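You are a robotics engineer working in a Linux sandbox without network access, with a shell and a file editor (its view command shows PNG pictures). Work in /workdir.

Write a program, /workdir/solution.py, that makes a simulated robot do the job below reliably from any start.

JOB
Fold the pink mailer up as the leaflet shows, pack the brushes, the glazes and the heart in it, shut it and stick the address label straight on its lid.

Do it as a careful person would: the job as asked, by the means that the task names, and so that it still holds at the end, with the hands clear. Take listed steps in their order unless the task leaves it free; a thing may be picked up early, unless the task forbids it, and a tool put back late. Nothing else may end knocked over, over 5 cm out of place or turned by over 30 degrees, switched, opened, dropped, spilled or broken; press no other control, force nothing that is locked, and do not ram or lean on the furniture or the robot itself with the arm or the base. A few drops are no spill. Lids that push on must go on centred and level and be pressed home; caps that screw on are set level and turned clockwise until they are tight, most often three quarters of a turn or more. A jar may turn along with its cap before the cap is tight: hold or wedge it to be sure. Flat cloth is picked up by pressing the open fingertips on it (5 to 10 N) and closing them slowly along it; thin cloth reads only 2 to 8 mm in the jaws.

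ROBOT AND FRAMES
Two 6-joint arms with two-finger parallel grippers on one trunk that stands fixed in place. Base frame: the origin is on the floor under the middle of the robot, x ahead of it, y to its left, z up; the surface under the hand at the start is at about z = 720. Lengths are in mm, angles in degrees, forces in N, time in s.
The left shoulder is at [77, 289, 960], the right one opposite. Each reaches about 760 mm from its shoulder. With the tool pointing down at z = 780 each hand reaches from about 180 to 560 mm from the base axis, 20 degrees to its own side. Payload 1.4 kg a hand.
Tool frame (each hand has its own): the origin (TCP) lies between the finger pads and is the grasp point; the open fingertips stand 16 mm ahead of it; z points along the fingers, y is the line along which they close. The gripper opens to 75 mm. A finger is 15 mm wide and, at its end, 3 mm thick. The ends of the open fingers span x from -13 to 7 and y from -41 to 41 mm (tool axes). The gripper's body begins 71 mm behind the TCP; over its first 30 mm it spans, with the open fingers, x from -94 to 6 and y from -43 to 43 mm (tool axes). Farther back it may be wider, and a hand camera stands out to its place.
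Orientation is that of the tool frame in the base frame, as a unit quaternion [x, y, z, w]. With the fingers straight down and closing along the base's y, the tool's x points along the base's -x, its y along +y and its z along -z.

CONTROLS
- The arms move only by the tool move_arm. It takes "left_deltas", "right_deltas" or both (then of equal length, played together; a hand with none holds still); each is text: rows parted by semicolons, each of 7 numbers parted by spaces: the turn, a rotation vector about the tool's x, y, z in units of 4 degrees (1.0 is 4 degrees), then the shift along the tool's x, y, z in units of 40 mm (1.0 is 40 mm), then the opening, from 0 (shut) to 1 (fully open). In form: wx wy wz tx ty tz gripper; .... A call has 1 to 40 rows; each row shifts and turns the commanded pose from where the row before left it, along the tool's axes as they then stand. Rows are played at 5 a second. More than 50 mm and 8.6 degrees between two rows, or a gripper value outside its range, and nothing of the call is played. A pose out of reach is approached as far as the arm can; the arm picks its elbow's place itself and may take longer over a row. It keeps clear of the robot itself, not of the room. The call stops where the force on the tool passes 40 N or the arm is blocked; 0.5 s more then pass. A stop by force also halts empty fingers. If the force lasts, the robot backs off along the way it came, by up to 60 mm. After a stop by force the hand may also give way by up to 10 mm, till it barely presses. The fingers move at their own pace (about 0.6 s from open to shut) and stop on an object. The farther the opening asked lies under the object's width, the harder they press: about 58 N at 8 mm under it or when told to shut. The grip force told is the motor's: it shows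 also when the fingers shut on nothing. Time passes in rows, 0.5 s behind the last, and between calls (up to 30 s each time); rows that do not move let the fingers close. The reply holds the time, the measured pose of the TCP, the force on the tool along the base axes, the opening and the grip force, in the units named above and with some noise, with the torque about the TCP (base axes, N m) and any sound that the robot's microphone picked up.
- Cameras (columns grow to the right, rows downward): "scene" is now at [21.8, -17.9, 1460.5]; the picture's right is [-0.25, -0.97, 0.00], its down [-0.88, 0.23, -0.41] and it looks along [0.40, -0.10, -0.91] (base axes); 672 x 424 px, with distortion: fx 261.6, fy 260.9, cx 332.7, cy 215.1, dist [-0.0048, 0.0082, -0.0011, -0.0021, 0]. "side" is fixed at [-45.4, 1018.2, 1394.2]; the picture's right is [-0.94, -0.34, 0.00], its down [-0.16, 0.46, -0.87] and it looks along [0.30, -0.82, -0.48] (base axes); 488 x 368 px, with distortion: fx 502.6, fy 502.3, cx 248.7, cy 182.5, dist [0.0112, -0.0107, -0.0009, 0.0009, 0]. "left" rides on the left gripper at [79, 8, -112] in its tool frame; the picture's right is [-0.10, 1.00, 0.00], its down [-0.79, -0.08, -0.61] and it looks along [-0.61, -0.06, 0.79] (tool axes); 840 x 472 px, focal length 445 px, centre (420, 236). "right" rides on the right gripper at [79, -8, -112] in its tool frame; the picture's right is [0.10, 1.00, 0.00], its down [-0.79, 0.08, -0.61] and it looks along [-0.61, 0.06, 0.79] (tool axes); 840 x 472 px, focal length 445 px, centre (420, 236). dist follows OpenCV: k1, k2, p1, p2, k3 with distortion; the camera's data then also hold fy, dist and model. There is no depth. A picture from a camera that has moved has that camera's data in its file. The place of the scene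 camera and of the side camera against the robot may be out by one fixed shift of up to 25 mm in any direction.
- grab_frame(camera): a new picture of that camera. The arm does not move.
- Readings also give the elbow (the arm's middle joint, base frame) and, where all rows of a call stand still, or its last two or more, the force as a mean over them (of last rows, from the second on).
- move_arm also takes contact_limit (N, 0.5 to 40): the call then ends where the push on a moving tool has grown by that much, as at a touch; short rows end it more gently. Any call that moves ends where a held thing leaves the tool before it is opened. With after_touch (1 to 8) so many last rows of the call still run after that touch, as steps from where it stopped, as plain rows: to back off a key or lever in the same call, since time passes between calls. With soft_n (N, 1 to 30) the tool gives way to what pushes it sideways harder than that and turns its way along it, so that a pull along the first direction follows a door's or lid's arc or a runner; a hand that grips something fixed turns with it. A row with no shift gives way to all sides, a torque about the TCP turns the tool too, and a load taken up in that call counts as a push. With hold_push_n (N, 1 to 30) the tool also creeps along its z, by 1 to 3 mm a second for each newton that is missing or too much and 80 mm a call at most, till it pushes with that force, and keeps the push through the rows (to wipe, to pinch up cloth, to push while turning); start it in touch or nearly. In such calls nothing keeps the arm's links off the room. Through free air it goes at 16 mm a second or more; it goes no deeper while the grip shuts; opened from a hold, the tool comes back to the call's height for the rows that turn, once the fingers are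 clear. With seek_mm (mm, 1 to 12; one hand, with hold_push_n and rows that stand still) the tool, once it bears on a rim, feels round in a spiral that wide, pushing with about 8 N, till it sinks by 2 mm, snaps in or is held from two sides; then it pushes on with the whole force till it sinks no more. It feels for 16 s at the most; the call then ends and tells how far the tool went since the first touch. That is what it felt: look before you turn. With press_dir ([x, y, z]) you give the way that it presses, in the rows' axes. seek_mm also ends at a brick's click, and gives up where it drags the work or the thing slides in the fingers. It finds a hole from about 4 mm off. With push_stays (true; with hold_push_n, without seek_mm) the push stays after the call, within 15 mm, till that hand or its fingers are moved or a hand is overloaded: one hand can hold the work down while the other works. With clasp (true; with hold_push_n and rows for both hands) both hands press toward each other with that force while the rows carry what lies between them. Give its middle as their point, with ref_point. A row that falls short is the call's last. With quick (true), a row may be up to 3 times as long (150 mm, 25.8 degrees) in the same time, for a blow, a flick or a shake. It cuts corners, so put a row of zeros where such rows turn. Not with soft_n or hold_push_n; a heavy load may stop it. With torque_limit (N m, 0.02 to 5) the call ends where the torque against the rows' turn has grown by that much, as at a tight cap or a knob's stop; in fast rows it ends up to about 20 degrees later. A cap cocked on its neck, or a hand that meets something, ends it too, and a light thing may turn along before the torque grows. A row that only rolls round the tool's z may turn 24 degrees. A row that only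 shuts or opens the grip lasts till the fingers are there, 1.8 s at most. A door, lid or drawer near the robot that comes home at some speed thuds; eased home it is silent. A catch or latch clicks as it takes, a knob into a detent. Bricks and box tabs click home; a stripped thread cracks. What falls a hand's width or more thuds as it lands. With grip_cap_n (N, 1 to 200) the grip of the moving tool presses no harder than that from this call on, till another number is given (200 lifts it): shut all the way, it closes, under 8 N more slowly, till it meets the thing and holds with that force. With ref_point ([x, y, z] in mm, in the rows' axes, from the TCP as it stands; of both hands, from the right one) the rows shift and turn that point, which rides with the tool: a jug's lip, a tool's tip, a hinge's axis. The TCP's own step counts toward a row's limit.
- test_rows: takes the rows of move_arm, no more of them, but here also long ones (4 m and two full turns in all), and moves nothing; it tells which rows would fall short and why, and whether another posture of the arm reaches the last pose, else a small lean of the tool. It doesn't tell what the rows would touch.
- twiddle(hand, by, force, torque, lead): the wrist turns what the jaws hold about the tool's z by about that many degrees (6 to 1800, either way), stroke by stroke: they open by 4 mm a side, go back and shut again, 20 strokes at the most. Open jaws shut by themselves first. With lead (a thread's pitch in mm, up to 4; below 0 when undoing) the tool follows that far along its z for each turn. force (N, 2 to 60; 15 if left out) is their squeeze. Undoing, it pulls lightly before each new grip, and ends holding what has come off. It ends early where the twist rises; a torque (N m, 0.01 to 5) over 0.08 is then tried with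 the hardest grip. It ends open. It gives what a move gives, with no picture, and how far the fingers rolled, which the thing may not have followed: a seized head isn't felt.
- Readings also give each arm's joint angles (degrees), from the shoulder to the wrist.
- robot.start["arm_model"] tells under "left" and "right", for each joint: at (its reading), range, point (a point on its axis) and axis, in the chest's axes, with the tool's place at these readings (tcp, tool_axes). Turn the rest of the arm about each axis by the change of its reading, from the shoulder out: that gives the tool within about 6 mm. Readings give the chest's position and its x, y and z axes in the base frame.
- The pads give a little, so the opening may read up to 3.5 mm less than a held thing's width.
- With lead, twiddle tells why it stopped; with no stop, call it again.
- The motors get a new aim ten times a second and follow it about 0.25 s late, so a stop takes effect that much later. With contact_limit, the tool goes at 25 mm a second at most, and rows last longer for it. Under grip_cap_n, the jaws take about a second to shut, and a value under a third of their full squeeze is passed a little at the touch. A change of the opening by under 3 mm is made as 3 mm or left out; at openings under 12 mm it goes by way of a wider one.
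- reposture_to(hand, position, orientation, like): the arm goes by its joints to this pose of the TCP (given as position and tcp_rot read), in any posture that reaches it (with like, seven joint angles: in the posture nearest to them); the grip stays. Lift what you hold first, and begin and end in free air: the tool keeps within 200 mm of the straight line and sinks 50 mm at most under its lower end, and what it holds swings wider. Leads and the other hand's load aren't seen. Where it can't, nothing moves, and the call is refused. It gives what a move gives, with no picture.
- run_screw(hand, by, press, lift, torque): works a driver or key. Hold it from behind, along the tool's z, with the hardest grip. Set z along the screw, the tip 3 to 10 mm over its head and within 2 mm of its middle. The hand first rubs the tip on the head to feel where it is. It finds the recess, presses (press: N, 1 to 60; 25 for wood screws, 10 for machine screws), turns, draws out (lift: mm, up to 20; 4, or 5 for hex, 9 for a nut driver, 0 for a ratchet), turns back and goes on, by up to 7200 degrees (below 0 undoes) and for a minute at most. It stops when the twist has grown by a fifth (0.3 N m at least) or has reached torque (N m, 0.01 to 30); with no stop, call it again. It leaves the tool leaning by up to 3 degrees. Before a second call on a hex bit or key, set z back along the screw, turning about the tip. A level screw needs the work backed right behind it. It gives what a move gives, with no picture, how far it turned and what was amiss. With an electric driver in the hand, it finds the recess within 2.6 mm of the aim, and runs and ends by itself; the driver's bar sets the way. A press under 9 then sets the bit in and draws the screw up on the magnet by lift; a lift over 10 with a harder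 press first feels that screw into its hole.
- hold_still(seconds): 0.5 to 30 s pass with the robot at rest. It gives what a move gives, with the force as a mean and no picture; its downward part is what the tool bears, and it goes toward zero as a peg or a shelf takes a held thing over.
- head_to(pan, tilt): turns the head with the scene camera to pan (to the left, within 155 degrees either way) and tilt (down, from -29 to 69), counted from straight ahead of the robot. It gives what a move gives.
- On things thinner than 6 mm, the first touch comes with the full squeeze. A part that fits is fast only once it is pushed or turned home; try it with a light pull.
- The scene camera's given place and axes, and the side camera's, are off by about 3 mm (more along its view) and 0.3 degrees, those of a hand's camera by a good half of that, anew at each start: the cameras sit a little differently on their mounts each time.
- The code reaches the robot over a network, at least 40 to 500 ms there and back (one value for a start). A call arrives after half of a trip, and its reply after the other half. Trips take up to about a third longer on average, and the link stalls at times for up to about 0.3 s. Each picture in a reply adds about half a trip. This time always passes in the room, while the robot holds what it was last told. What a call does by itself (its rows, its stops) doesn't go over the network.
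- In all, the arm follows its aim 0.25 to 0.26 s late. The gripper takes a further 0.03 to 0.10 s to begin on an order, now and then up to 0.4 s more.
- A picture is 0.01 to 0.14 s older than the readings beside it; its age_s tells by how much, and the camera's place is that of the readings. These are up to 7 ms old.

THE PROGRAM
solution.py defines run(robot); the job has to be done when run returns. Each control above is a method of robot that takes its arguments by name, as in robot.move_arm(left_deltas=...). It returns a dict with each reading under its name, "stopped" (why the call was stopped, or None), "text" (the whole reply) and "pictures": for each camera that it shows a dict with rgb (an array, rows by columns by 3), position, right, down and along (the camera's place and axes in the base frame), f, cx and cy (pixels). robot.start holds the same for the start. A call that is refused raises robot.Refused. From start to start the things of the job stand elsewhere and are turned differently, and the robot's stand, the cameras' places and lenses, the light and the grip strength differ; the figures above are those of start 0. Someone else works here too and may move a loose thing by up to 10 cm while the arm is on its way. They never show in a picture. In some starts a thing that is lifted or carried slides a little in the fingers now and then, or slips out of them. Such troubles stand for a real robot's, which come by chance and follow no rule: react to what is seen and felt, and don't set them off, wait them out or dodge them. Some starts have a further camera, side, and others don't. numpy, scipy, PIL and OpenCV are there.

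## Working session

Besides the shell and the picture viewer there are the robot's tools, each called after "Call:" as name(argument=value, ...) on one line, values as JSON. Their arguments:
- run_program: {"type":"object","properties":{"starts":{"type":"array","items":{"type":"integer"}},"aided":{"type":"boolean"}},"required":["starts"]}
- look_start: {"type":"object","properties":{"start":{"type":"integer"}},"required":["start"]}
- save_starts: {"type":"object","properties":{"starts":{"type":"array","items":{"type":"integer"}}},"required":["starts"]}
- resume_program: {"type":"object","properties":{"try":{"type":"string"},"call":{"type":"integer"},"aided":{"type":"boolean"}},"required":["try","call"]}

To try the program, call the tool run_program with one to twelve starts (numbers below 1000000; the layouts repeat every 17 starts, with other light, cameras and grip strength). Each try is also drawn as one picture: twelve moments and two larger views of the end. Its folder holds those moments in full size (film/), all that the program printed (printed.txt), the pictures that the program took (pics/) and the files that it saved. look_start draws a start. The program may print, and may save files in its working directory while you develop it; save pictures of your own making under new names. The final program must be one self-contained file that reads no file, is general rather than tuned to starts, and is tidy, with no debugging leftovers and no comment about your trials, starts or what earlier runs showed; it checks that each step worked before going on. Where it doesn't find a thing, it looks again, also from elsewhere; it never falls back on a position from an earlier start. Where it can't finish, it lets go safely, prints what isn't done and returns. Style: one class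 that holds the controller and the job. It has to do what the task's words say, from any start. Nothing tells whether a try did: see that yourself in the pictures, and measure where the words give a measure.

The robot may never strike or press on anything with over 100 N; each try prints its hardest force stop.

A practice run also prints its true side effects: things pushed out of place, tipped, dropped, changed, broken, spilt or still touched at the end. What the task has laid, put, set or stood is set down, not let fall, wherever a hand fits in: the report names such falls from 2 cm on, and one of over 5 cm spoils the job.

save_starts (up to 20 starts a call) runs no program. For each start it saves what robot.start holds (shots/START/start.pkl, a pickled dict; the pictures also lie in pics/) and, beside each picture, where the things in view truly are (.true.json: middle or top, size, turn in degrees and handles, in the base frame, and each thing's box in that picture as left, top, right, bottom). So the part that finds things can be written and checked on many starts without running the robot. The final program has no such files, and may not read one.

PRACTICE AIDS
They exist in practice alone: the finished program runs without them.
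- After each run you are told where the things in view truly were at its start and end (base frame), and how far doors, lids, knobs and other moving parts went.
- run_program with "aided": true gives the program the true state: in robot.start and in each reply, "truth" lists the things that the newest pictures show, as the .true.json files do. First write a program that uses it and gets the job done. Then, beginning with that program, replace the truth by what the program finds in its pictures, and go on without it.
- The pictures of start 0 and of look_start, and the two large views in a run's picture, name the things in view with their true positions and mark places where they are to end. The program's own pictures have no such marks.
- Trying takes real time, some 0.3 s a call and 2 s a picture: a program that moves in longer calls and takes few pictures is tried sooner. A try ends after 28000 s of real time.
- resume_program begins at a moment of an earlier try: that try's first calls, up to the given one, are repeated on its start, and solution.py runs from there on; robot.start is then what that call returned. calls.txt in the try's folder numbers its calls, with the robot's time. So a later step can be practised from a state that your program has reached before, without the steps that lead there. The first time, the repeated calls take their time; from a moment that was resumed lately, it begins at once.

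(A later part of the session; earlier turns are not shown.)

```bash
cd /workdir; sed -n 1,290p dev/c5_fold.py
```

```text
    # ------------------------------------------------------------ folding

    def crease(self, name, folds=None):
        """The true frame of a crease, as it is fixed in the parent panel."""
        return self.box() @ panel_poses({**self.angles(), **(folds or {})})[PANELS[name][0]] @ crease_frame(name)

    @staticmethod
    def straddle(grip, inset, roll, opening):
        """The pose with one fingertip on the card, `inset` inside a crease, and the other one out over the panel."""
        R = ry(grip.lean) @ DOWN @ rz(180 * (grip.flip > 0))
        lowest = min(apply(pose(R=R), [(7, 0, TIP), (-4, 0, TIP)]), key=lambda p: p[2])
        foot = [grip.along, -inset, CARD / 2 + 2.5 * np.sin(np.radians(roll))]
        return grip.frame @ pose(foot, rx(roll)) @ pose(np.array([0, opening / 2, 0]) - lowest, R)

    def pry_grip(self, hand, name):
        """Where along a crease, and how tilted, a hand can pry a panel up."""
        corners = apply(inverse(crease_frame(name)), [(*p, 0) for p in PANELS[name][3]])
        width = corners[:, 1].max()
        edge = corners[corners[:, 1] > width - 0.5, 0]
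        ends = (edge.min() + 12, edge.max() - 12)
        if name == 'front':
            ends = (25, ends[1]) if hand == 'left' else (ends[0], -25)
        frame = self.crease(name)

        def grip(along, lean, flip, roll):
            return SimpleNamespace(hand=hand, name=name, frame=frame, width=width, along=along, lean=lean, flip=flip, roll=roll)

        def plan(*values):
            g = grip(*values)
            poses = [self.straddle(g, 5, roll, 75) for roll in (0, g.roll / 2, g.roll)]
            return [pose([0, 0, 65]) @ poses[0], *poses]

        def merit(along, *_):
            return (apply(frame, [along, width + 8, 0])[0] - self.edge) / 8

        own = [name] + [child for child in CREASES if PANELS[child][0] == name]
        ranges = [(ends[0], np.mean(ends), ends[1]), (-40, 0, 40), (-1, 0, 1), (38 if name == 'front' else 32, 44, 44)]
        return grip(*self.choose(hand, plan, ranges, [dict(opening=75, touch='all', ignore=own)] * 4, merit))

    def finger(self, grip, which):
        """Where the pinning (1) or the working (-1) fingertip is, in the frame of the crease."""
        y = which * (1 if grip.flip > 0 else -1) * self.arms[grip.hand].opening / 2
        return apply(inverse(grip.frame) @ self.tool(grip.hand), [1.5, y, TIP])

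    def rock(self, grip, inset, rolls, gap, load=1.0, lift=0.0, **options):
        """Rolls the hand about the pinning fingertip. `load` is how far toward that finger the push bears."""
        self.arms[grip.hand].bearing = np.array([1.5, (1 if grip.flip > 0 else -1) * gap / 2 * load, TIP])
        path = [pose([0, 0, lift]) @ self.straddle(grip, inset, roll, gap) for roll in np.linspace(*rolls, 5)[1:]]
        self.move(grip.hand, *path, **options)

    def land(self, grip, inset, roll, gap):
        """Sets the pinning fingertip down lightly."""
        T = self.straddle(grip, inset, roll, gap)
        self.move(grip.hand, pose([0, 0, 5]) @ T, opening=gap, step=8, grip_cap_n=200)
        self.settle(grip.hand, tries=2)
        self.move(grip.hand, T, step=3)
        self.rock(grip, inset, (roll, roll), gap, 0, push=[0, 0, -4])

    def tip_up(self, grip, roll):
        """Rolls the hand, so that the working finger takes the edge along by friction. Returns whether it did."""
        arm = self.arms[grip.hand]
        gap, inset = arm.opening, -self.finger(grip, 1)[1]
        for further, pace in ((2, 0.35), (22, 2), (grip.roll, 4)):
            self.rock(grip, inset, (roll, further), gap, swing=pace)
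            roll, held = further, arm.opening > gap - 3 - 0.3 * further
            self.say('rolled', grip.hand)
            if not held:
                break
        else:
            self.take(self.robot.hold_still(seconds=1.5))
        self.rock(grip, inset, (roll, roll), 75, opening=75, push=[0, 0, 0])
        self.rock(grip, inset, (roll, 2), 75, lift=7)
        self.say('back', grip.hand)
        return held

    def pry(self, grip):
        """Lifts a panel that lies flat; the working finger feels its way to the edge first."""
        gap = min(grip.width + 10, 75)
        inset = gap - grip.width - 5
        self.land(grip, inset, -2.5, gap)
        self.rock(grip, inset + 9, (-2.5, -2.5), gap, 0, push=-2.5 * grip.frame[:3, 1] - [0, 0, 4])
        self.rock(grip, -self.finger(grip, 1)[1], (-2.5, -2.5), gap, 0.4, push=[0, 0, -16])
        self.move(grip.hand, opening=0, grip_cap_n=8)
        self.say('shut', grip.hand)
        grip.frame = grip.frame @ pose([0, self.finger(grip, -1)[1] - grip.width, 0])
        return self.tip_up(grip, -2.5)

    def heave(self, grip):
        """Closes the jaws on a slanting panel. Returns True if it slides up; if it sticks, it is tipped up further."""
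        arm = self.arms[grip.hand]
        self.land(grip, 8, 0, 75)
        self.rock(grip, 8, (0, 0), 75, push=[0, 0, -16])
        self.rock(grip, 8, (0, 0), 54, opening=44, ramp=True, step=2, grip_cap_n=10)
        self.move(grip.hand)
        self.say('heave', grip.hand)
        if arm.opening > 50:
            self.rock(grip, -self.finger(grip, 1)[1], (0, 0), arm.opening, opening=0, grip_cap_n=8)
            self.tip_up(grip, 0)
            return False
        self.rock(grip, 8, (0, 4), 10, opening=10, ramp=True, step=2, grip_cap_n=20)
        self.take(self.robot.hold_still(seconds=2))
        self.say('upright', grip.hand)
        self.rock(grip, 8, (4, 2), 75, opening=75, ramp=True, step=4, firm=False)
        self.rock(grip, 8, (2, 2), 75, lift=7, push=[0, 0, 0])
        return True

    def start_fold(self, grip, steep=False):
        """Breaks a crease with one hand, so that the panel stands off the table, a little or steeply."""
        hand, arm, angle = grip.hand, self.arms[grip.hand], self.angles()[grip.name]
        self.approach(hand, [pose([0, 0, 65]) @ self.straddle(grip, 5, 0, 75)], 75)
        grip.frame = self.crease(grip.name)
        if angle < 9:
            angle = 18 if any(self.pry(grip) for _ in range(3)) else 4
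        if steep and angle > 9:
            angle = 48 if any(self.heave(grip) for _ in range(4)) else 25
        arm.bearing = np.array([1.5, 0, TIP])
        self.move(hand, pose([0, 0, 60]) @ arm.goal, step=10, grip_cap_n=200)
        self.loosen(4, 1.5)
        self.expect({grip.name: angle}, 4)
        self.say('pried', hand)
        if angle < 9:
            raise Failed(f'the {grip.name} does not come off the table')

    def lift_inner_wall(self, hand):
        grip = self.pry_grip(hand, hand + ' inner')
        yield
        self.start_fold(grip)
        self.rest(hand)

    def raise_front(self, hand):
        grip = self.pry_grip(hand, 'front')
        yield
        self.start_fold(grip, steep=True)
        self.rest(hand)
        self.watch('front')

    def overfold_front(self, hand):
        """Takes the front wall deep between the jaws and bends it inward as far as it goes."""
        frame = self.crease('front')

        def plan(along, lean, flip):
            T = self.standing(ry(lean) @ DOWN @ rz(180 * (flip > 0)), np.array([along, 0, 9]))
            aside = pose([0, 33, 0]) @ T
            return [frame @ pose([0, 0, 60]) @ aside, frame @ aside, *[frame @ pose(R=rx(a)) @ T for a in (0, 24, 49, 24, -10)]]

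        stages = [dict(opening=75)] + [dict(opening=75, touch='card')]
        stages += [dict(opening=CARD, touch='card', folds={'front': 90 + a}, ignore=['front']) for a in (0, 24, 49, 24, -10)]
        path = plan(*self.choose(hand, plan, [(-65, -30 * SIDE[hand], 65), (-40, 0, 40), (-1, 0, 1)], stages))
        yield
        path = self.approach(hand, path, 75)
        self.move(hand, path[1], step=8)
        self.settle(hand, tries=2)
        self.move(hand, path[2], opening=8, ramp=True, step=3)
        self.move(hand, opening=0)
        self.say('pinched', hand)
        if not 0.6 < self.arms[hand].opening < 6:
            raise Failed('the fingers missed the front wall')
        self.move(hand, *path[3:5], push=[0, 0, -6], swing=3)
        self.take(self.robot.hold_still(seconds=4))
        self.say('over', hand)
        self.move(hand, *path[5:], push=[0, 0, 0])
        self.move(hand, opening=30, firm=False)
        self.move(hand, pose([0, 0, 70]) @ path[-1], step=10, firm=False)
        self.expect({'front': 77}, 4)
        self.rest(hand)
        self.watch('front')

    def floor_hold(self, hand, states, avoid, span, force=14, opening=60):
        """Plans how open fingers press the floor down, clear of the panels in these states and of the other hand."""
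        def plan(x, y, heading, lean):
            T = self.standing(rz(heading) @ tilted(lean, 0, 0), apply(self.box(), [x, y, CARD]))
            return [pose([0, 0, 30]) @ T] + [T] * len(states)

        s = SIDE[hand]
        ranges = [np.sort(np.multiply(span, s)), (-35, 0, 35), (-150, 50 * s, 150), (-45, 10, 55)]
        stages = [dict(opening=opening, folds=states[0])] + [dict(opening=opening, touch='all', folds=s) for s in states]
        path = plan(*self.choose(hand, plan, ranges, stages, avoid=avoid))
        return SimpleNamespace(hand=hand, path=path[:2], opening=opening, force=force)

    def wall_hold(self, hand, states, avoid):
        """Plans how shut fingertips hold the tray down on top of a side wall, out of the lid's way."""
        s = SIDE[hand]

        def plan(along, lean):
            T = self.box() @ pose([s * 95, along, 65.5], ry(s * lean) @ rz(90) @ DOWN) @ pose([-1.5, s * 1.5, -TIP])
            return [pose([0, 0, 30]) @ T] + [T] * len(states)

        stages = [dict(opening=0, touch='card')] + [dict(opening=0, touch='card', folds=s, ignore=WALL[hand]) for s in states]
        path = plan(*self.choose(hand, plan, [(-35, -10, 20), (28, 42, 58)], stages, avoid=avoid))
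        return SimpleNamespace(hand=hand, path=path[:2], opening=0, force=11)

    def hold(self, holder):
        above, T = self.shifted(holder.path)
        self.go(holder.hand, above, holder.opening)
        if holder.opening == 0:
            self.move(holder.hand, pose([0, 0, 4]) @ T, step=8)
            self.settle(holder.hand)
        self.move(holder.hand, T, step=6)
        self.move(holder.hand, push=[0, 0, -holder.force])
        self.say('holds', holder.hand)

    @staticmethod
    def standing(R, point):
        """The pose in which the lowest corner of the fingertips is on a point."""
        return pose(point - min(apply(pose(R=R), [(7, 0, TIP), (-4, 0, TIP)]), key=lambda p: p[2]), R)

    def let_go(self, hand):
        self.move(hand, push=[0, 0, 0])
        self.move(hand, pose([0, 0, 30]) @ self.arms[hand].goal, step=10)
        self.rest(hand)

    def contact(self, name, state, stretch, depth=16, upper=False):
        """Where a panel can be pushed: under a stretch of its edge, with the fingertips up to `depth` from it."""
        frame = self.box() @ panel_poses({**self.angles(), **state})[name]
        R = frame[:3, :3] @ crease_frame(name)[:3, :3]
        return SimpleNamespace(name=name, state=state, depth=depth, out=R[:, 1], way=R[:, 2] * (-1 if upper else 1),
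                               ends=apply(frame, [(*p, CARD * upper) for p in stretch]))

    @staticmethod
    def touching(contact, share, R):
        """The pose in which the shut fingers, turned by R, touch a panel at a contact."""
        p = (SHUT_TIP - [1.5, 0, TIP]) @ R.T
        out, high = p @ contact.out, p @ contact.way
        edge = [1 - share, share] @ contact.ends
        lag = 14 if contact.way[2] < 0.5 else np.clip(edge[2] - TABLE - 6, 3, 14)
        depth = out[high > lag].min(initial=contact.depth)
        tip = edge - depth * contact.out - high[out <= depth + 1e-6].max(initial=0) * contact.way
        return pose(tip - R @ [1.5, 0, TIP] - np.clip(10 - depth, 0, 5) * contact.out, R)

    @staticmethod
    def steepness(contact, R):
        """The angle at which the side of the shut fingers, turned by R, runs under the edge of a panel."""
        p = (SHUT_TIP - [1.5, 0, TIP]) @ R.T
        return np.degrees(np.arctan2((p @ contact.out)[p @ contact.way > 14].min(initial=99), 14))

    def push_path(self, hand, contacts, liked, lean):
        """The shut fingers push through these contacts and then give way again.

        `liked` are their first and last tilts. They must `lean` under a low panel, or its edge would lock on them.
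        """
        angles = [contact.state[contact.name] for contact in contacts]
        parts = np.interp(angles, (55, angles[-1]), (0, 1))

        def turns(twist, more, *tilts):
            return [tilted(*[1 - part, part] @ np.reshape(tilts, (2, 2)), twist + part * more) for part in parts]

        def plan(share, *values):
            poses = [self.touching(contact, share, R) for contact, R in zip(contacts, turns(*values))]
            near = pose(7 * contacts[0].out - contacts[0].way) @ poses[0]
            off = pose(-30 * contacts[-1].way) @ poses[-1]
            return [near @ pose([0, 0, -35]), near, *poses, off, off @ pose([0, 0, -35])]

        def merit(_, *values):
            return min([1 + (self.steepness(contact, R) - min(angle + lean, 50 + lean)) / 18
                        for contact, R, angle in zip(contacts, turns(*values), angles) if angle < 100], default=1)

        ranges = [(0, 0.5, 1), (-200, 30 * SIDE[hand], 200), (-90, 0, 90)]
        ranges += [(-65, v, 65) for x, y in liked for v in self.box()[:2, :2] @ [x, y]]
        stages = [dict(opening=0, touch='card', folds=c.state, ignore=[c.name]) for c in (*contacts[:1] * 2, *contacts, *contacts[-1:] * 2)]
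        return plan(*self.choose(hand, plan, ranges, stages, merit))

    def fold_back_ear(self, hand):
        """Pries a back ear up, and pushes it far over while the other hand holds the floor down."""
        s, name = SIDE[hand], hand + ' back ear'
        begun, stretch = self.angles()[name], [(s * 150, 76), (s * 150, 94)]
        grip = self.pry_grip(hand, name) if begun < 9 else None
        states = [{name: angle} for angle in (max(begun, 18), *[a for a in (35, 60, 90, 120, 145, 168) if a > begun + 8])]
        path = self.push_path(hand, [self.contact(name, state, stretch) for state in states], [(-35 * s, 0), (0, 0)], 12)
        holder = self.floor_hold(OTHER[hand], states[::2], self.occupied(hand, path, 0), (-20, 50, 70), 20)
        yield
        if grip:
            self.start_fold(grip)
        path = self.approach(hand, path, 0)
        self.hold(holder)
        self.move(hand, path[1], step=6)
        self.settle(hand, tries=1)
        self.say('near', hand)
        for state, T in zip(states, path[2:-2]):
            contact = self.contact(name, state, stretch)
            slope = np.degrees(np.arcsin(np.clip(-T[:3, 2] @ contact.out, -1, 1)))
            bite = 4.0 * np.clip((70 - slope) / 30, 0, 1) * (state[name] < 70)
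            self.move(hand, T, push=contact.way * spring(name, state[name]) / 45 - bite * contact.out, step=8)
            self.say('push %d' % state[name], hand)
        self.move(hand, push=contact.way * 8)
        self.take(self.robot.hold_still(seconds=2))
        self.say('pressed', hand)
        self.move(hand, *path[-2:], push=[0, 0, 0], step=8)
        self.expect({name: 97}, 4)
        self.rest(hand)
```

```bash
cd /workdir; grep -n "TROUBLE" runs/074_start29/log.txt | cut -c1-80; awk '/STEP bending the back ear/{c++} c>=3' runs/074_start29/log.txt | grep -v "^   *why" | head -50 | cut -c1-210
```

```text
42:  TROUBLE bending the back ear by 80 degrees the left back ear does not come 
126:  TROUBLE bending the front by 38 degrees the front does not come off the ta
187:  TROUBLE bending the front by 38 degrees the front does not come off the ta
212:  TROUBLE bending the front by 38 degrees the front does not come off the ta
235:  TROUBLE bending the front by 38 degrees the front does not come off the ta
#171 t391 STEP bending the back ear by 80 degrees | box[340, -86, 722] y-106 t0 lbe100 rbe98 | off [ 3.1  0.3 -0.3]  
MARK bending_the_back_ear_by_80_degrees call 171 time 391 cpu 33
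  rehearsed front left [ 343.1  -85.7 -106.3] 0.22 False
  rehearsed front right [ 343.1  -85.7 -106.3] -9.00 False
  rehearsed front left [406.9 -82.  -95.3] 1.07 True
  track right 111 0.99 moved [-0.5 -0.3  0.1]
#176 t404 pinched r miss[ 0.1 -0.4 -0.3] F[-1  0  0] o2 | box[339, -87, 722] y-106 t0 rbe97
#181 t410 dragged r miss[ 0.2  0.8 -0.5] F[0 0 2] o2 | box[405, -84, 722] y-95 t0
  track scene 443 1.00 moved [ 0.4 -0.3 -0.2]
#185 t417 watched | box[405, -84, 722] y-95 t0 lbe100 rbe97 | off [ 1.8  1.4 -0.4]  
  track left 161 0.99 moved [-0.4 -0.8  0. ]
#194 t437 shut l miss[-3.3 -4.6 -3.9] F[-1 -1 17] o73 | box[408, -86, 722] y-96 t0
#195 t441 rolled l miss[-3.7 -0.1 -5.2] F[ 1 -1 14] o73 | box[408, -86, 721] y-96 t0 F2
#196 t444 rolled l miss[ -2.8  10.5 -11.4] F[2 1 8] o31 | box[406, -85, 722] y-95 t0 lbe99
#198 t448 back l miss[ 0.2 -0.3 -2.1] F[1 0 0] o75 | 
#206 t462 shut l miss[-4.5 -4.6 -3.7] F[ 0 -3 18] o73 | box[408, -86, 721] y-96 t0
#207 t466 rolled l miss[-4.6 -0.4 -5.1] F[ 0 -1 15] o73 | F3
#208 t469 rolled l miss[-4.4  9.1 -9.5] F[ 0  0 13] o45 | box[406, -86, 721] y-95 t0
#210 t472 back l miss[-0.9 -1.3 -1.7] F[ 0  2 -2] o75 | box[405, -86, 722] y-95 t0
#218 t486 shut l miss[-4.8 -5.  -3.8] F[-1 -3 17] o73 | box[408, -86, 721] y-96 t0
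#219 t490 rolled l miss[-5.4 -0.4 -5. ] F[ 0 -1 13] o73 | F3
#220 t493 rolled l miss[-5.3  9.2 -9.9] F[ 0  0 12] o43 | box[406, -86, 721] y-95 t0
#222 t497 back l miss[-0.2 -1.   0.4] F[ 0  1 -2] o74 | box[405, -86, 722] y-95 t0
#223 t499 pried l miss[0.1 0.7 0.3] F[-1 -3 -1] o74 | 
  TROUBLE bending the front by 38 degrees the front does not come off the table until_done:2201 perform:1191 raise_front:1340 start_fold:1329
  track scene 444 1.00 moved [-0.1 -0.9 -0. ]
  gauge front expected 3 likely [ 4. 16.] range 2245
#229 t508 watched | box[405, -86, 722] y-95 t0 lbe99 rbe97 | off [ 1.2  1.7 -0.4]  
#229 t508 STEP bending the front by 38 degrees | box[405, -86, 722] y-95 t0 lbe99 rbe97 | off [ 1.2  1.7 -0.4]  
  rehearsed front left [406.2 -84.3 -95.4] 1.04 False
  track left 162 0.99 moved [ 0.3 -0.5  0. ]
#239 t530 shut l miss[-2.3 -4.9 -4.2] F[ 0 -1 18] o73 | box[408, -86, 721] y-96 t0
#240 t534 rolled l miss[-2.5 -0.2 -4.8] F[-1 -2 15] o72 | F3
#241 t537 rolled l miss[ -2.2  10.8 -11.1] F[ 1  1 13] o35 | box[405, -85, 722] y-96 t0
#243 t541 back l miss[-0.5  0.2 -1.2] F[ 0  3 -2] o75 | box[404, -85, 722] y-95 t0
#251 t555 shut l miss[-2.8 -9.  -2.2] F[ 1  0 16] o0 | box[409, -85, 722] y-96 t0
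#252 t559 rolled l miss[-2.7  0.4 -3.8] F[ 0 -1 14] o0 | 
#253 t562 rolled l miss[-2.   2.4 -4.2] F[-1 -3 16] o0 | 
#254 t564 rolled l miss[-1.7  3.2 -5.1] F[-1 -3 15] o0 | 
#257 t571 back l miss[-0.1  1.9  0.9] F[ 2  3 -2] o75 | box[410, -85, 722] y-96 t0
#265 t582 heave l miss[-5.  -3.7 -4.1] F[ 1  0 14] o45 | box[408, -84, 721] y-96 t0
#267 t589 upright l miss[-5.6 -8.1 -3.8] F[ 0 -2 16] o9 | 
#270 t595 pried l miss[ 0.3 -1.9 -1.9] F[ 0  0 -1] o74 | 
  track scene 428 0.81 moved [ 2.   2.3 -0.3]
  gauge front expected 45 likely [ 8. 12.] range 2226
  track scene 442 0.99 moved [ 0.2  0.4 -0.1]
  gauge front expected 4 likely [ 4. 12.] range 2238
#272 t601 watched | box[408, -84, 721] y-96 t0 lbe99 rbe97 | off [0.6 1.9 0.3] F+4 
#272 t601 STEP bending the front by 38 degrees | box[408, -84, 721] y-96 t0 lbe99 rbe97 | off [0.6 1.9 0.3] F+4 
  rehearsed front left [408.6 -82.1 -95.7] 1.22 False
```

```bash
cd /workdir; sed -n 1,75p dev/harness.py | cut -c1-220; cat dev/c3_move.py
```

```text
import pickle, os, glob, json, time as _time, traceback
np.set_printoptions(precision=1, suppress=True, linewidth=220)
SHORT = {'front wall': 'F', 'back wall': 'B', 'lid': 'L', 'tuck flap': 'T', 'left front ear': 'lfe', 'left back ear': 'lbe', 'right front ear': 'rfe', 'right back ear': 'rbe',
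         'left outer wall': 'lo', 'left wall top': 'lt', 'left inner wall': 'li', 'right outer wall': 'ro', 'right wall top': 'rt', 'right inner wall': 'ri', 'left lid wing': 'lw', 'right lid wing': 'rw'}
LONG = {'F': 'front', 'B': 'back', 'L': 'lid', 'T': 'flap', 'lfe': 'left front ear', 'lbe': 'left back ear', 'rfe': 'right front ear', 'rbe': 'right back ear', 'lo': 'left outer', 'lt': 'left top', 'li': 'left inner',
        'ro': 'right outer', 'rt': 'right top', 'ri': 'right inner', 'lw': 'left wing', 'rw': 'right wing'}
LOGFILE, MOST = [None], [5]
def log(*a):
    if LOGFILE[0] is None: LOGFILE[0] = open('log.txt', 'w')
    print(*a, file=LOGFILE[0], flush=True)
class Counter:
    def __init__(s, robot, n=0): s.r, s.n, s.start, s.Refused, s.truth, s.pics = robot, n, robot.start, robot.Refused, {}, 0
    def __getattr__(s, k):
        def f(**kw):
            r = getattr(s.r, k)(**kw); s.n += 1
            if r.get('truth'):
                new = {t['name']: t for t in r['truth']}
                for wall in ('front', 'back'):
                    for side in ('left', 'right'):
                        e, m = new.get('pink mailer %s %s ear' % (side, wall)), new.get('pink mailer', s.truth.get('pink mailer'))
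                        if e and m and 'pink mailer %s wall' % wall not in new:
                            a = np.array(e['axis']) * (1 if (side == 'left') == (wall == 'back') else -1); y = rz(m['yaw'])[:, 1] * (1 if wall == 'back' else -1)
                            new['pink mailer %s wall' % wall] = dict(now=np.degrees(np.arctan2(a[2], a @ y)))
                s.truth.update(new)
            if k != 'grab_frame' and k != 'test_rows':
                ex = [l for l in r['text'].split('\n') if l and not l.startswith(('left_', 'right_', 'chest', 'head', 'time', 'left joints', 'right joints'))]
                ex = [l[:200] for l in ex if not l.startswith('stops so far')]
                if ex: log('  !%d' % s.n, ex)
            return r
        return f
class Dev(Packer):
    DATA, WHY, KEEP = [], 0, True
    def truth(self):
        T = self.robot.truth; out = []
        for k, v in SHORT.items():
            t = T.get('pink mailer ' + k)
            if t and abs(t['now']) > 1.5: out.append('%s%d' % (v, t['now']))
        m = T.get('pink mailer')
        return (('box%s y%d t%d ' % ([int(v) for v in m['centre']], m['yaw'], m['tilt'])) if m else '') + ' '.join(out)
    def belief(self):
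        T = self.robot.truth; A = self.angles(); m = T.get('pink mailer')
        if not m: return 'est %s ' % self.x[:3] + ' '.join('%s%d' % (k, A[v]) for k, v in LONG.items() if abs(A[v]) > 1.5)
        off = ['%s%+d' % (v, A[LONG[v]] - T['pink mailer ' + k]['now']) for k, v in SHORT.items() if 'pink mailer ' + k in T and abs(A[LONG[v]] - T['pink mailer ' + k]['now']) > 4]
        return 'off %s ' % np.r_[self.x[:2] - m['centre'][:2], wrap(self.x[2] - m['yaw'])] + ' '.join(off)
    def say(self, tag, *hands):
        s = '#%d t%d %s ' % (self.robot.n, self.reply['time'], tag)
        for h in hands:
            a = self.arms[h]; s += '%s miss%s F%s o%.0f ' % (h[0], self.miss(h), (self.box()[:3, :3].T @ a.force).round().astype(int), a.opening)
        t = self.truth().split(); old = getattr(self, 'told', []); self.told = t
        if not hands: log(s + '| ' + ' '.join(t), '|', self.belief(), self.goods()); return
        if t[:5] == old[:5]: t = t[5:]
        log(s + '| ' + ' '.join(w for w in t if w not in old[5:]))
    def mark(self, name):
        d = {k: v for k, v in self.__dict__.items() if k not in ('robot', 'reply')}
        pickle.dump((self.robot.n, self.reply['time'], d), open('ck_%s.pkl' % name, 'wb')); log('MARK', name, 'call', self.robot.n, 'time %d cpu %d' % (self.reply['time'], _time.process_time()))
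    @classmethod
    def make(cls, robot, ck=None):
        if ck is None: return cls(Counter(robot))
        n, t, d = pickle.load(open(ck, 'rb')); j = cls.__new__(cls); j.__dict__.update(d); j.robot = Counter(robot, n); j.reply = robot.start; j.robot.truth = {'pink mailer': dict(centre=[*j.x[:2], 722], yaw=j.x[2], tilt
        j.__dict__.setdefault('clicks', 0); j.__dict__.setdefault('label_laid', False); j.__dict__.setdefault('label_off', None)
        for a in j.arms.values(): a.__dict__.setdefault('retreat', [])
        return j
    def recover(self, *a):
        self.troubles = getattr(self, 'troubles', 0) + 1
        if self.troubles > MOST[0]: raise KeyboardInterrupt
        super().recover(*a)
    def note(self, *a): log(' ', *[np.array(v) if isinstance(v, (list, tuple)) else v for v in a])
    def tracked(self, cam, n, agree, x): log('  track', cam.name, n, '%.2f' % agree, 'moved', (x - self.x)[:3])
    def shot(self, name):
        cam = super().shot(name)
        if self.KEEP:
            Dev.DATA.append(dict(tag=self.robot.n, cam={k: v for k, v in cam.__dict__.items() if k not in ('rgb', 'light', 'pink', 'hidden', 'raw')}, png=cv2.imencode('.png', cam.raw)[1], x=self.x.copy(), P=self.P.copy()
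                                 truth=dict(self.robot.truth), q={h: self.arms[h].q for h in HANDS}, o={h: self.arms[h].opening for h in HANDS}, places=dict(self.places)))
        return cam

    # ------------------------------------------------------------ motion

    def resync(self, hand):
        """Takes the place where the arm stands as its aim."""
        arm = self.arms[hand]
        arm.command, arm.goal, arm.aim = arm.read, self.tool(hand), arm.q.copy()
        arm.trim, arm.drag, arm.push, arm.bearing = np.zeros(6), np.zeros(6), np.zeros(3), np.array([1.5, 0, TIP])

    def realign(self, hand):
        """In free air a hand stands where it is told to: if it does not, a stop has shifted the commanded pose."""
        arm = self.arms[hand]
        if np.linalg.norm(apply(self.chain(hand, arm.aim)[0], [0, 0, TIP]) - apply(arm.read, [0, 0, TIP])) > 9:
            self.note('realign', hand, self.miss(hand))
            arm.command, arm.aim, arm.trim = self.chain(hand, arm.q + arm.drag * FRICTION)[0], arm.q, np.zeros(6)
            self.drive({hand: [self.joints_for(hand, arm.goal)[0]]}, pushes={hand: np.zeros(3)})

    def command_for(self, hand, q, push):
        """The pose to command so that the joints come to q and the fingertips push with a force."""
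        arm = self.arms[hand]
        arm.drag = np.clip(arm.drag + (q - arm.aim) * 4, -1, 1)
        arm.aim, arm.push = q, push
        T, points, axes = self.chain(hand, q)
        torque = (np.cross(apply(T, arm.bearing) - points, push) * axes).sum(1) / 1000
        return self.chain(hand, q + arm.trim + arm.drag * FRICTION + np.degrees(torque / STIFFNESS))[0]

    def drive(self, aims, grips=None, pushes=None, ramp=False, **options):
        """Leads the arms through lists of joint angles; all begin and end together."""
        count = max(max(len(qs), int(np.linalg.norm((pushes or {}).get(hand, 0) - self.arms[hand].push) / 3.5) * (hand in (pushes or {})))
                    for hand, qs in aims.items())
        commands, openings = {}, {}
        for hand, qs in aims.items():
            arm = self.arms[hand]
            qs = np.array([arm.aim, *qs])
            qs = np.array([np.interp(np.linspace(0, 1, count + 1), np.linspace(0, 1, len(qs)), q) for q in qs.T]).T
            push = np.linspace(arm.push, (pushes or {}).get(hand, arm.push), count + 1)
            commands[hand] = [self.command_for(hand, q, force) for q, force in zip(qs[1:], push[1:])]
            grip = (grips or {}).get(hand, arm.grip)
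            openings[hand], arm.grip = np.linspace(arm.grip if ramp else grip, grip, count + 1)[1:], grip
        rows = {hand: [] for hand in aims}
        for k in range(count):
            parts = max(len(between(self.arms[hand].command, commands[hand][k], 45, 8)) for hand in aims)
            for hand in aims:
                arm = self.arms[hand]
                for part in range(parts, 0, -1):
                    command = blend(arm.command, commands[hand][k], 1 / part)
                    D, arm.command = inverse(arm.command) @ command, command
                    row = (*rotvec(D[:3, :3]) / 4, *D[:3, 3] / 40, openings[hand][k])
                    rows[hand].append(' '.join(f'{v:.5f}' for v in row))
        return all(self.send({hand: r[k:k + 40] for hand, r in rows.items()}, **options)
                   for k in range(0, len(next(iter(rows.values()))), 40))

    def send(self, rows, firm=True, **options):
        self.take(self.robot.move_arm(**{hand + '_deltas': '; '.join(r) for hand, r in rows.items()}, **options))
        self.clicks += self.reply['text'].count('click')
        short = np.array(re.findall(r'short by ([\d.]+) mm and ([\d.]+) deg', self.reply['text']), float).reshape(-1, 2)
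        if self.reply['stopped'] or (short > (8, 6)).any():
            for hand in rows:
                self.resync(hand)
            if firm:
                raise Failed('an arm was stopped: ' + str(self.reply['stopped'] or 'out of reach'))
            return False
        return True

    def play(self, paths, grips=None, pushes=None, step=15.0, swing=4.0, **options):
        """Leads hands straight from pose to pose."""
        aims = {}
        for hand, path in paths.items():
            goals = [self.arms[hand].goal]
            for T in path:
                goals += between(goals[-1], T, step, swing)
            aims[hand], margins = zip(*[self.joints_for(hand, T) for T in goals[1:]])
            if min(margins) < -6:
                raise Failed(f'the {hand} arm cannot reach {goals[-1][:3, 3].round()}')
            aims[hand] = np.clip(aims[hand], *(self.arms[hand].limits + [1.5, -1.5]).T)
        for hand, path in paths.items():
            self.arms[hand].goal = path[-1]
        return self.drive(aims, grips, pushes, **options)

    def move(self, hand, *path, opening=None, push=None, **options):
        """Moves one hand. Where card that springs out of the jaws cuts the move short, it is taken up again."""
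        arm = self.arms[hand]
        path, push = path or [arm.goal], np.array(arm.push if push is None else push, float)
        for _ in range(4):
            if self.play({hand: path}, None if opening is None else {hand: opening / 75}, {hand: push}, **options):
                return True
            if 'left the tool' not in self.reply['text']:
                break
            path = path[-1:]
        return False

    def miss(self, hand):
        """How far the fingertips are from their goal, in the mailer's axes."""
        return self.box()[:3, :3].T @ (apply(self.tool(hand), [0, 0, TIP]) - apply(self.arms[hand].goal, [0, 0, TIP]))

    def settle(self, *hands, within=1.0, tries=3):
        """Takes out what friction, sag and light loads leave between the hands and their goals."""
        for _ in range(tries):
            aims = {}
            for hand in hands:
                arm = self.arms[hand]
                if np.linalg.norm(self.miss(hand)) > within:
                    arm.aim = self.joints_for(hand, arm.goal)[0]
                    short = arm.aim - arm.q
                    turned = (np.abs(short) > 0.12) & (short * arm.drag < 0)
                    arm.trim = np.clip(arm.trim + np.where(turned, 0, short), -2.5, 2.5)
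                    arm.drag = np.where(turned, np.sign(short), arm.drag)
                    aims[hand] = [arm.aim]
            if not aims:
                return
            self.drive(aims)
```

```bash
cd /workdir; awk '/STEP bending the back ear|MARK folding_the_back/{c++} c>=1' runs/054_start25/log.txt | grep -v -E "why|track" | sed -n 1,60p | grep -n -i -E " F[0-9]+|front" | head -24 | cut -c1-200
```

```text
2:  rehearsed front left [379.7  -9.5 -75.9] 0.30 False
3:  rehearsed front right [379.7  -9.5 -75.9] 0.48 False
4:  rehearsed front right [387.6  17.6 -60.3] -9.00 False
5:  rehearsed front right [391.8 -29.4 -50.4] 0.91 True
17:#129 t329 rolled r miss[-2.1  8.7 -7.9] F[-1 -3 16] o41 | box[396, -26, 722] y-51 t0 F3
22:#140 t351 rolled r miss[-1.3  9.5 -8.1] F[ 0 -3 15] o40 | box[400, -25, 722] y-50 t0 F5
25:  TROUBLE folding the front wall the front does not come off the table until_done:1967 perform:1138 overfold:1355 start_fold:1250
26:#148 t367 watched | box[399, -26, 722] y-51 t0 F5 lbe99 rbe98 | off [0.6 0.1 0.5]  
27:#148 t367 STEP folding the front wall | box[399, -26, 722] y-51 t0 F5 lbe99 rbe98 | off [0.6 0.1 0.5]  
28:  rehearsed front left [399.6 -25.9 -50.5] 0.46 False
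29:  rehearsed front right [399.6 -25.9 -50.5] 0.72 False
33:#158 t414 rolled r miss[-2.6  0.7 -1.7] F[-1 -4 17] o58 | box[405, -22, 721] y-50 t0 F38
34:#160 t418 back r miss[-1.8 -1.7 -3. ] F[-1  2 -1] o75 | box[405, -22, 722] y-50 t0 F15
38:#169 t437 push 15 r miss[-0.2 -1.2 -0.6] F[ 1 -6  1] o0 | box[405, -22, 721] y-49 t0 F11
39:#170 t438 push 30 r miss[-0.1 -1.4 -2.2] F[-1 -5 -2] o0 | F19
40:#171 t439 push 50 r miss[-1.2 -9.6 -6. ] F[-1 -3 -2] o0 | F31
41:#172 t441 push 70 r miss[ -2.4 -17.9  -8.5] F[-1 -6 -1] o0 | F45
42:#173 t442 push 90 r miss[ -3.5 -21.8  -3.1] F[  0 -10   4] o0 | box[406, -21, 721] y-49 t0 F62
43:#174 t443 push 110 r miss[-2.5  1.7  1.1] F[-2 -5  1] o0 | F103
44:#175 t444 push 125 r miss[-1.2  2.3  1.6] F[-2 -6  2] o0 | F119
45:#176 t446 push 141 r miss[-0.7  2.1  1.9] F[-2 -6  5] o0 | F135
46:#178 t449 pressed r miss[-1.1  3.7  1.2] F[-2 -5  5] o0 | F136 lfe-4 rfe-4
47:  gauge front expected 78 likely [ 68. 108.] range 2465
48:#184 t464 watched | box[406, -21, 721] y-49 t0 F77 lbe99 rbe98 | off [5.  0.8 0.5]  
```

```bash
cd /workdir; for s in 30 31 33 35 36 39; do echo "== $s"; awk '/MARK bending_the_back_ear/{c=1} /MARK bending_the_front_by_38/{c=0} c' runs/074_start$s/log.txt | grep -E "shut|rolled|heave|upright|TROUBLE" | sed -E 's/^#[0-9]+ t[0-9]+ //; s/miss\[[^]]*\] //; s/box\[[^]]*\] y-?[0-9]+ t0//; s/[lr]be[0-9]+//g; s/F\[[^]]*\] //; s/TROUBLE.*/TROUBLE/' | tr -s ' ' | tr '\n' ';' | sed 's/shut/\nshut/g; s/rolled . //g' | cut -c1-250; echo; done
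```

```text
== 30

shut r o73 | ;o73 | F4;o48 | ;
shut r o73 | ;o72 | F5;o49 | ;
shut r o74 | ;o74 | F5;o46 | ; TROUBLE;
shut r o74 | ;o74 | F4;o51 | ;
shut r o74 | ;o74 | F4;o39 | ;
shut r o74 | ;o74 | F4;o56 | F2; TROUBLE;
shut r o74 | F1;o74 | F5;o51 | F3;
shut r o74 | ;o74 | F8;o57 | F4;
shut r o73 | ;o73 | F9;o72 | F29;o68 | F53;heave r o64 | F27;o60 | F28;heave r o46 | F51;upright r o10 | F90;

== 31

shut r o74 | ;o74 | F3;o42 | ;
shut r o72 | F4;o72 | F7;o46 | F4;
shut r o68 | ;o68 | F6;o65 | F25;o21 | F6; TROUBLE;
shut r o71 | ;o71 | F9;o36 | F6;
shut r o68 | ;o68 | F10;o46 | F8;
shut r o69 | ;o69 | F11;o30 | F8; TROUBLE;
shut r o68 | ;o68 | F10;o61 | F30;o59 | F51;heave r o49 | F38; TROUBLE;

== 33

shut r o73 | ;o73 | F4;o48 | ;
shut r o73 | ;o73 | F3;o52 | ;
shut r o70 | ;o69 | F3;o34 | ; TROUBLE;
shut r o66 | ;o66 | F6;o48 | F3;
shut r o72 | ;o72 | F7;o41 | F5;
shut r o73 | ;o73 | F9;o56 | ; TROUBLE;
shut r o67 | ;o67 | F12;o59 | F31;o59 | F48;heave r o64 | F23;o63 | F24;o53 | F46;heave r o64 | F24;o64 | F25;o54 | F46;heave r o64 | F24;o64 | F25;o55 | F46;o55 | F63;heave r o43 | F47;upright r o11 | F85 rfe-6;

== 35

shut r o73 | ;o73 | F3;o35 | ;
shut r o73 | ;o73 | F3;o48 | ;
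shut r o71 | ;o70 | F7;o67 | F29;o32 | F10; TROUBLE;
shut r o73 | ;o73 | F14;o59 | F31;
shut r o65 | ;o65 | F15;o61 | F36;o58 | F54;heave r o61 | F28;o61 | ;o52 | F50;o50 | F70;heave r o44 | F51;upright r o27 | F70 ;

== 36

shut r o68 | ;o68 | F3;o39 | F4;
shut r o72 | ;o72 | F8;o63 | F25;o29 | F8;
shut r o72 | ;o68 | F12; TROUBLE;
shut l o70 | ;o70 | F15;o60 | F33;
shut l o66 | ;o66 | F17;o59 | F34;o59 | F56;heave l o46 | F46;upright l o9 | F86;

== 39

shut r o70 | ;o68 | F3;o30 | ;
shut r o67 | ;o67 | F3;o45 | F2;
shut r o69 | ;o68 | F6;o42 | F4; TROUBLE;
shut l o73 | ;o73 | F6;o53 | F4;
shut l o70 | ;o69 | F7;o46 | F4;
shut l o69 | ;o69 | F8;o64 | F25;o13 | F7; TROUBLE;
shut l o73 | ;o73 | F11;o59 | F24;
shut l o63 | ;o63 | F11;o57 | F31;o57 | F53;heave l o64 | F27;o61 | F28;o55 | F47;o51 | F71;heave l o43 | F48;upright l o9 | F86;
```

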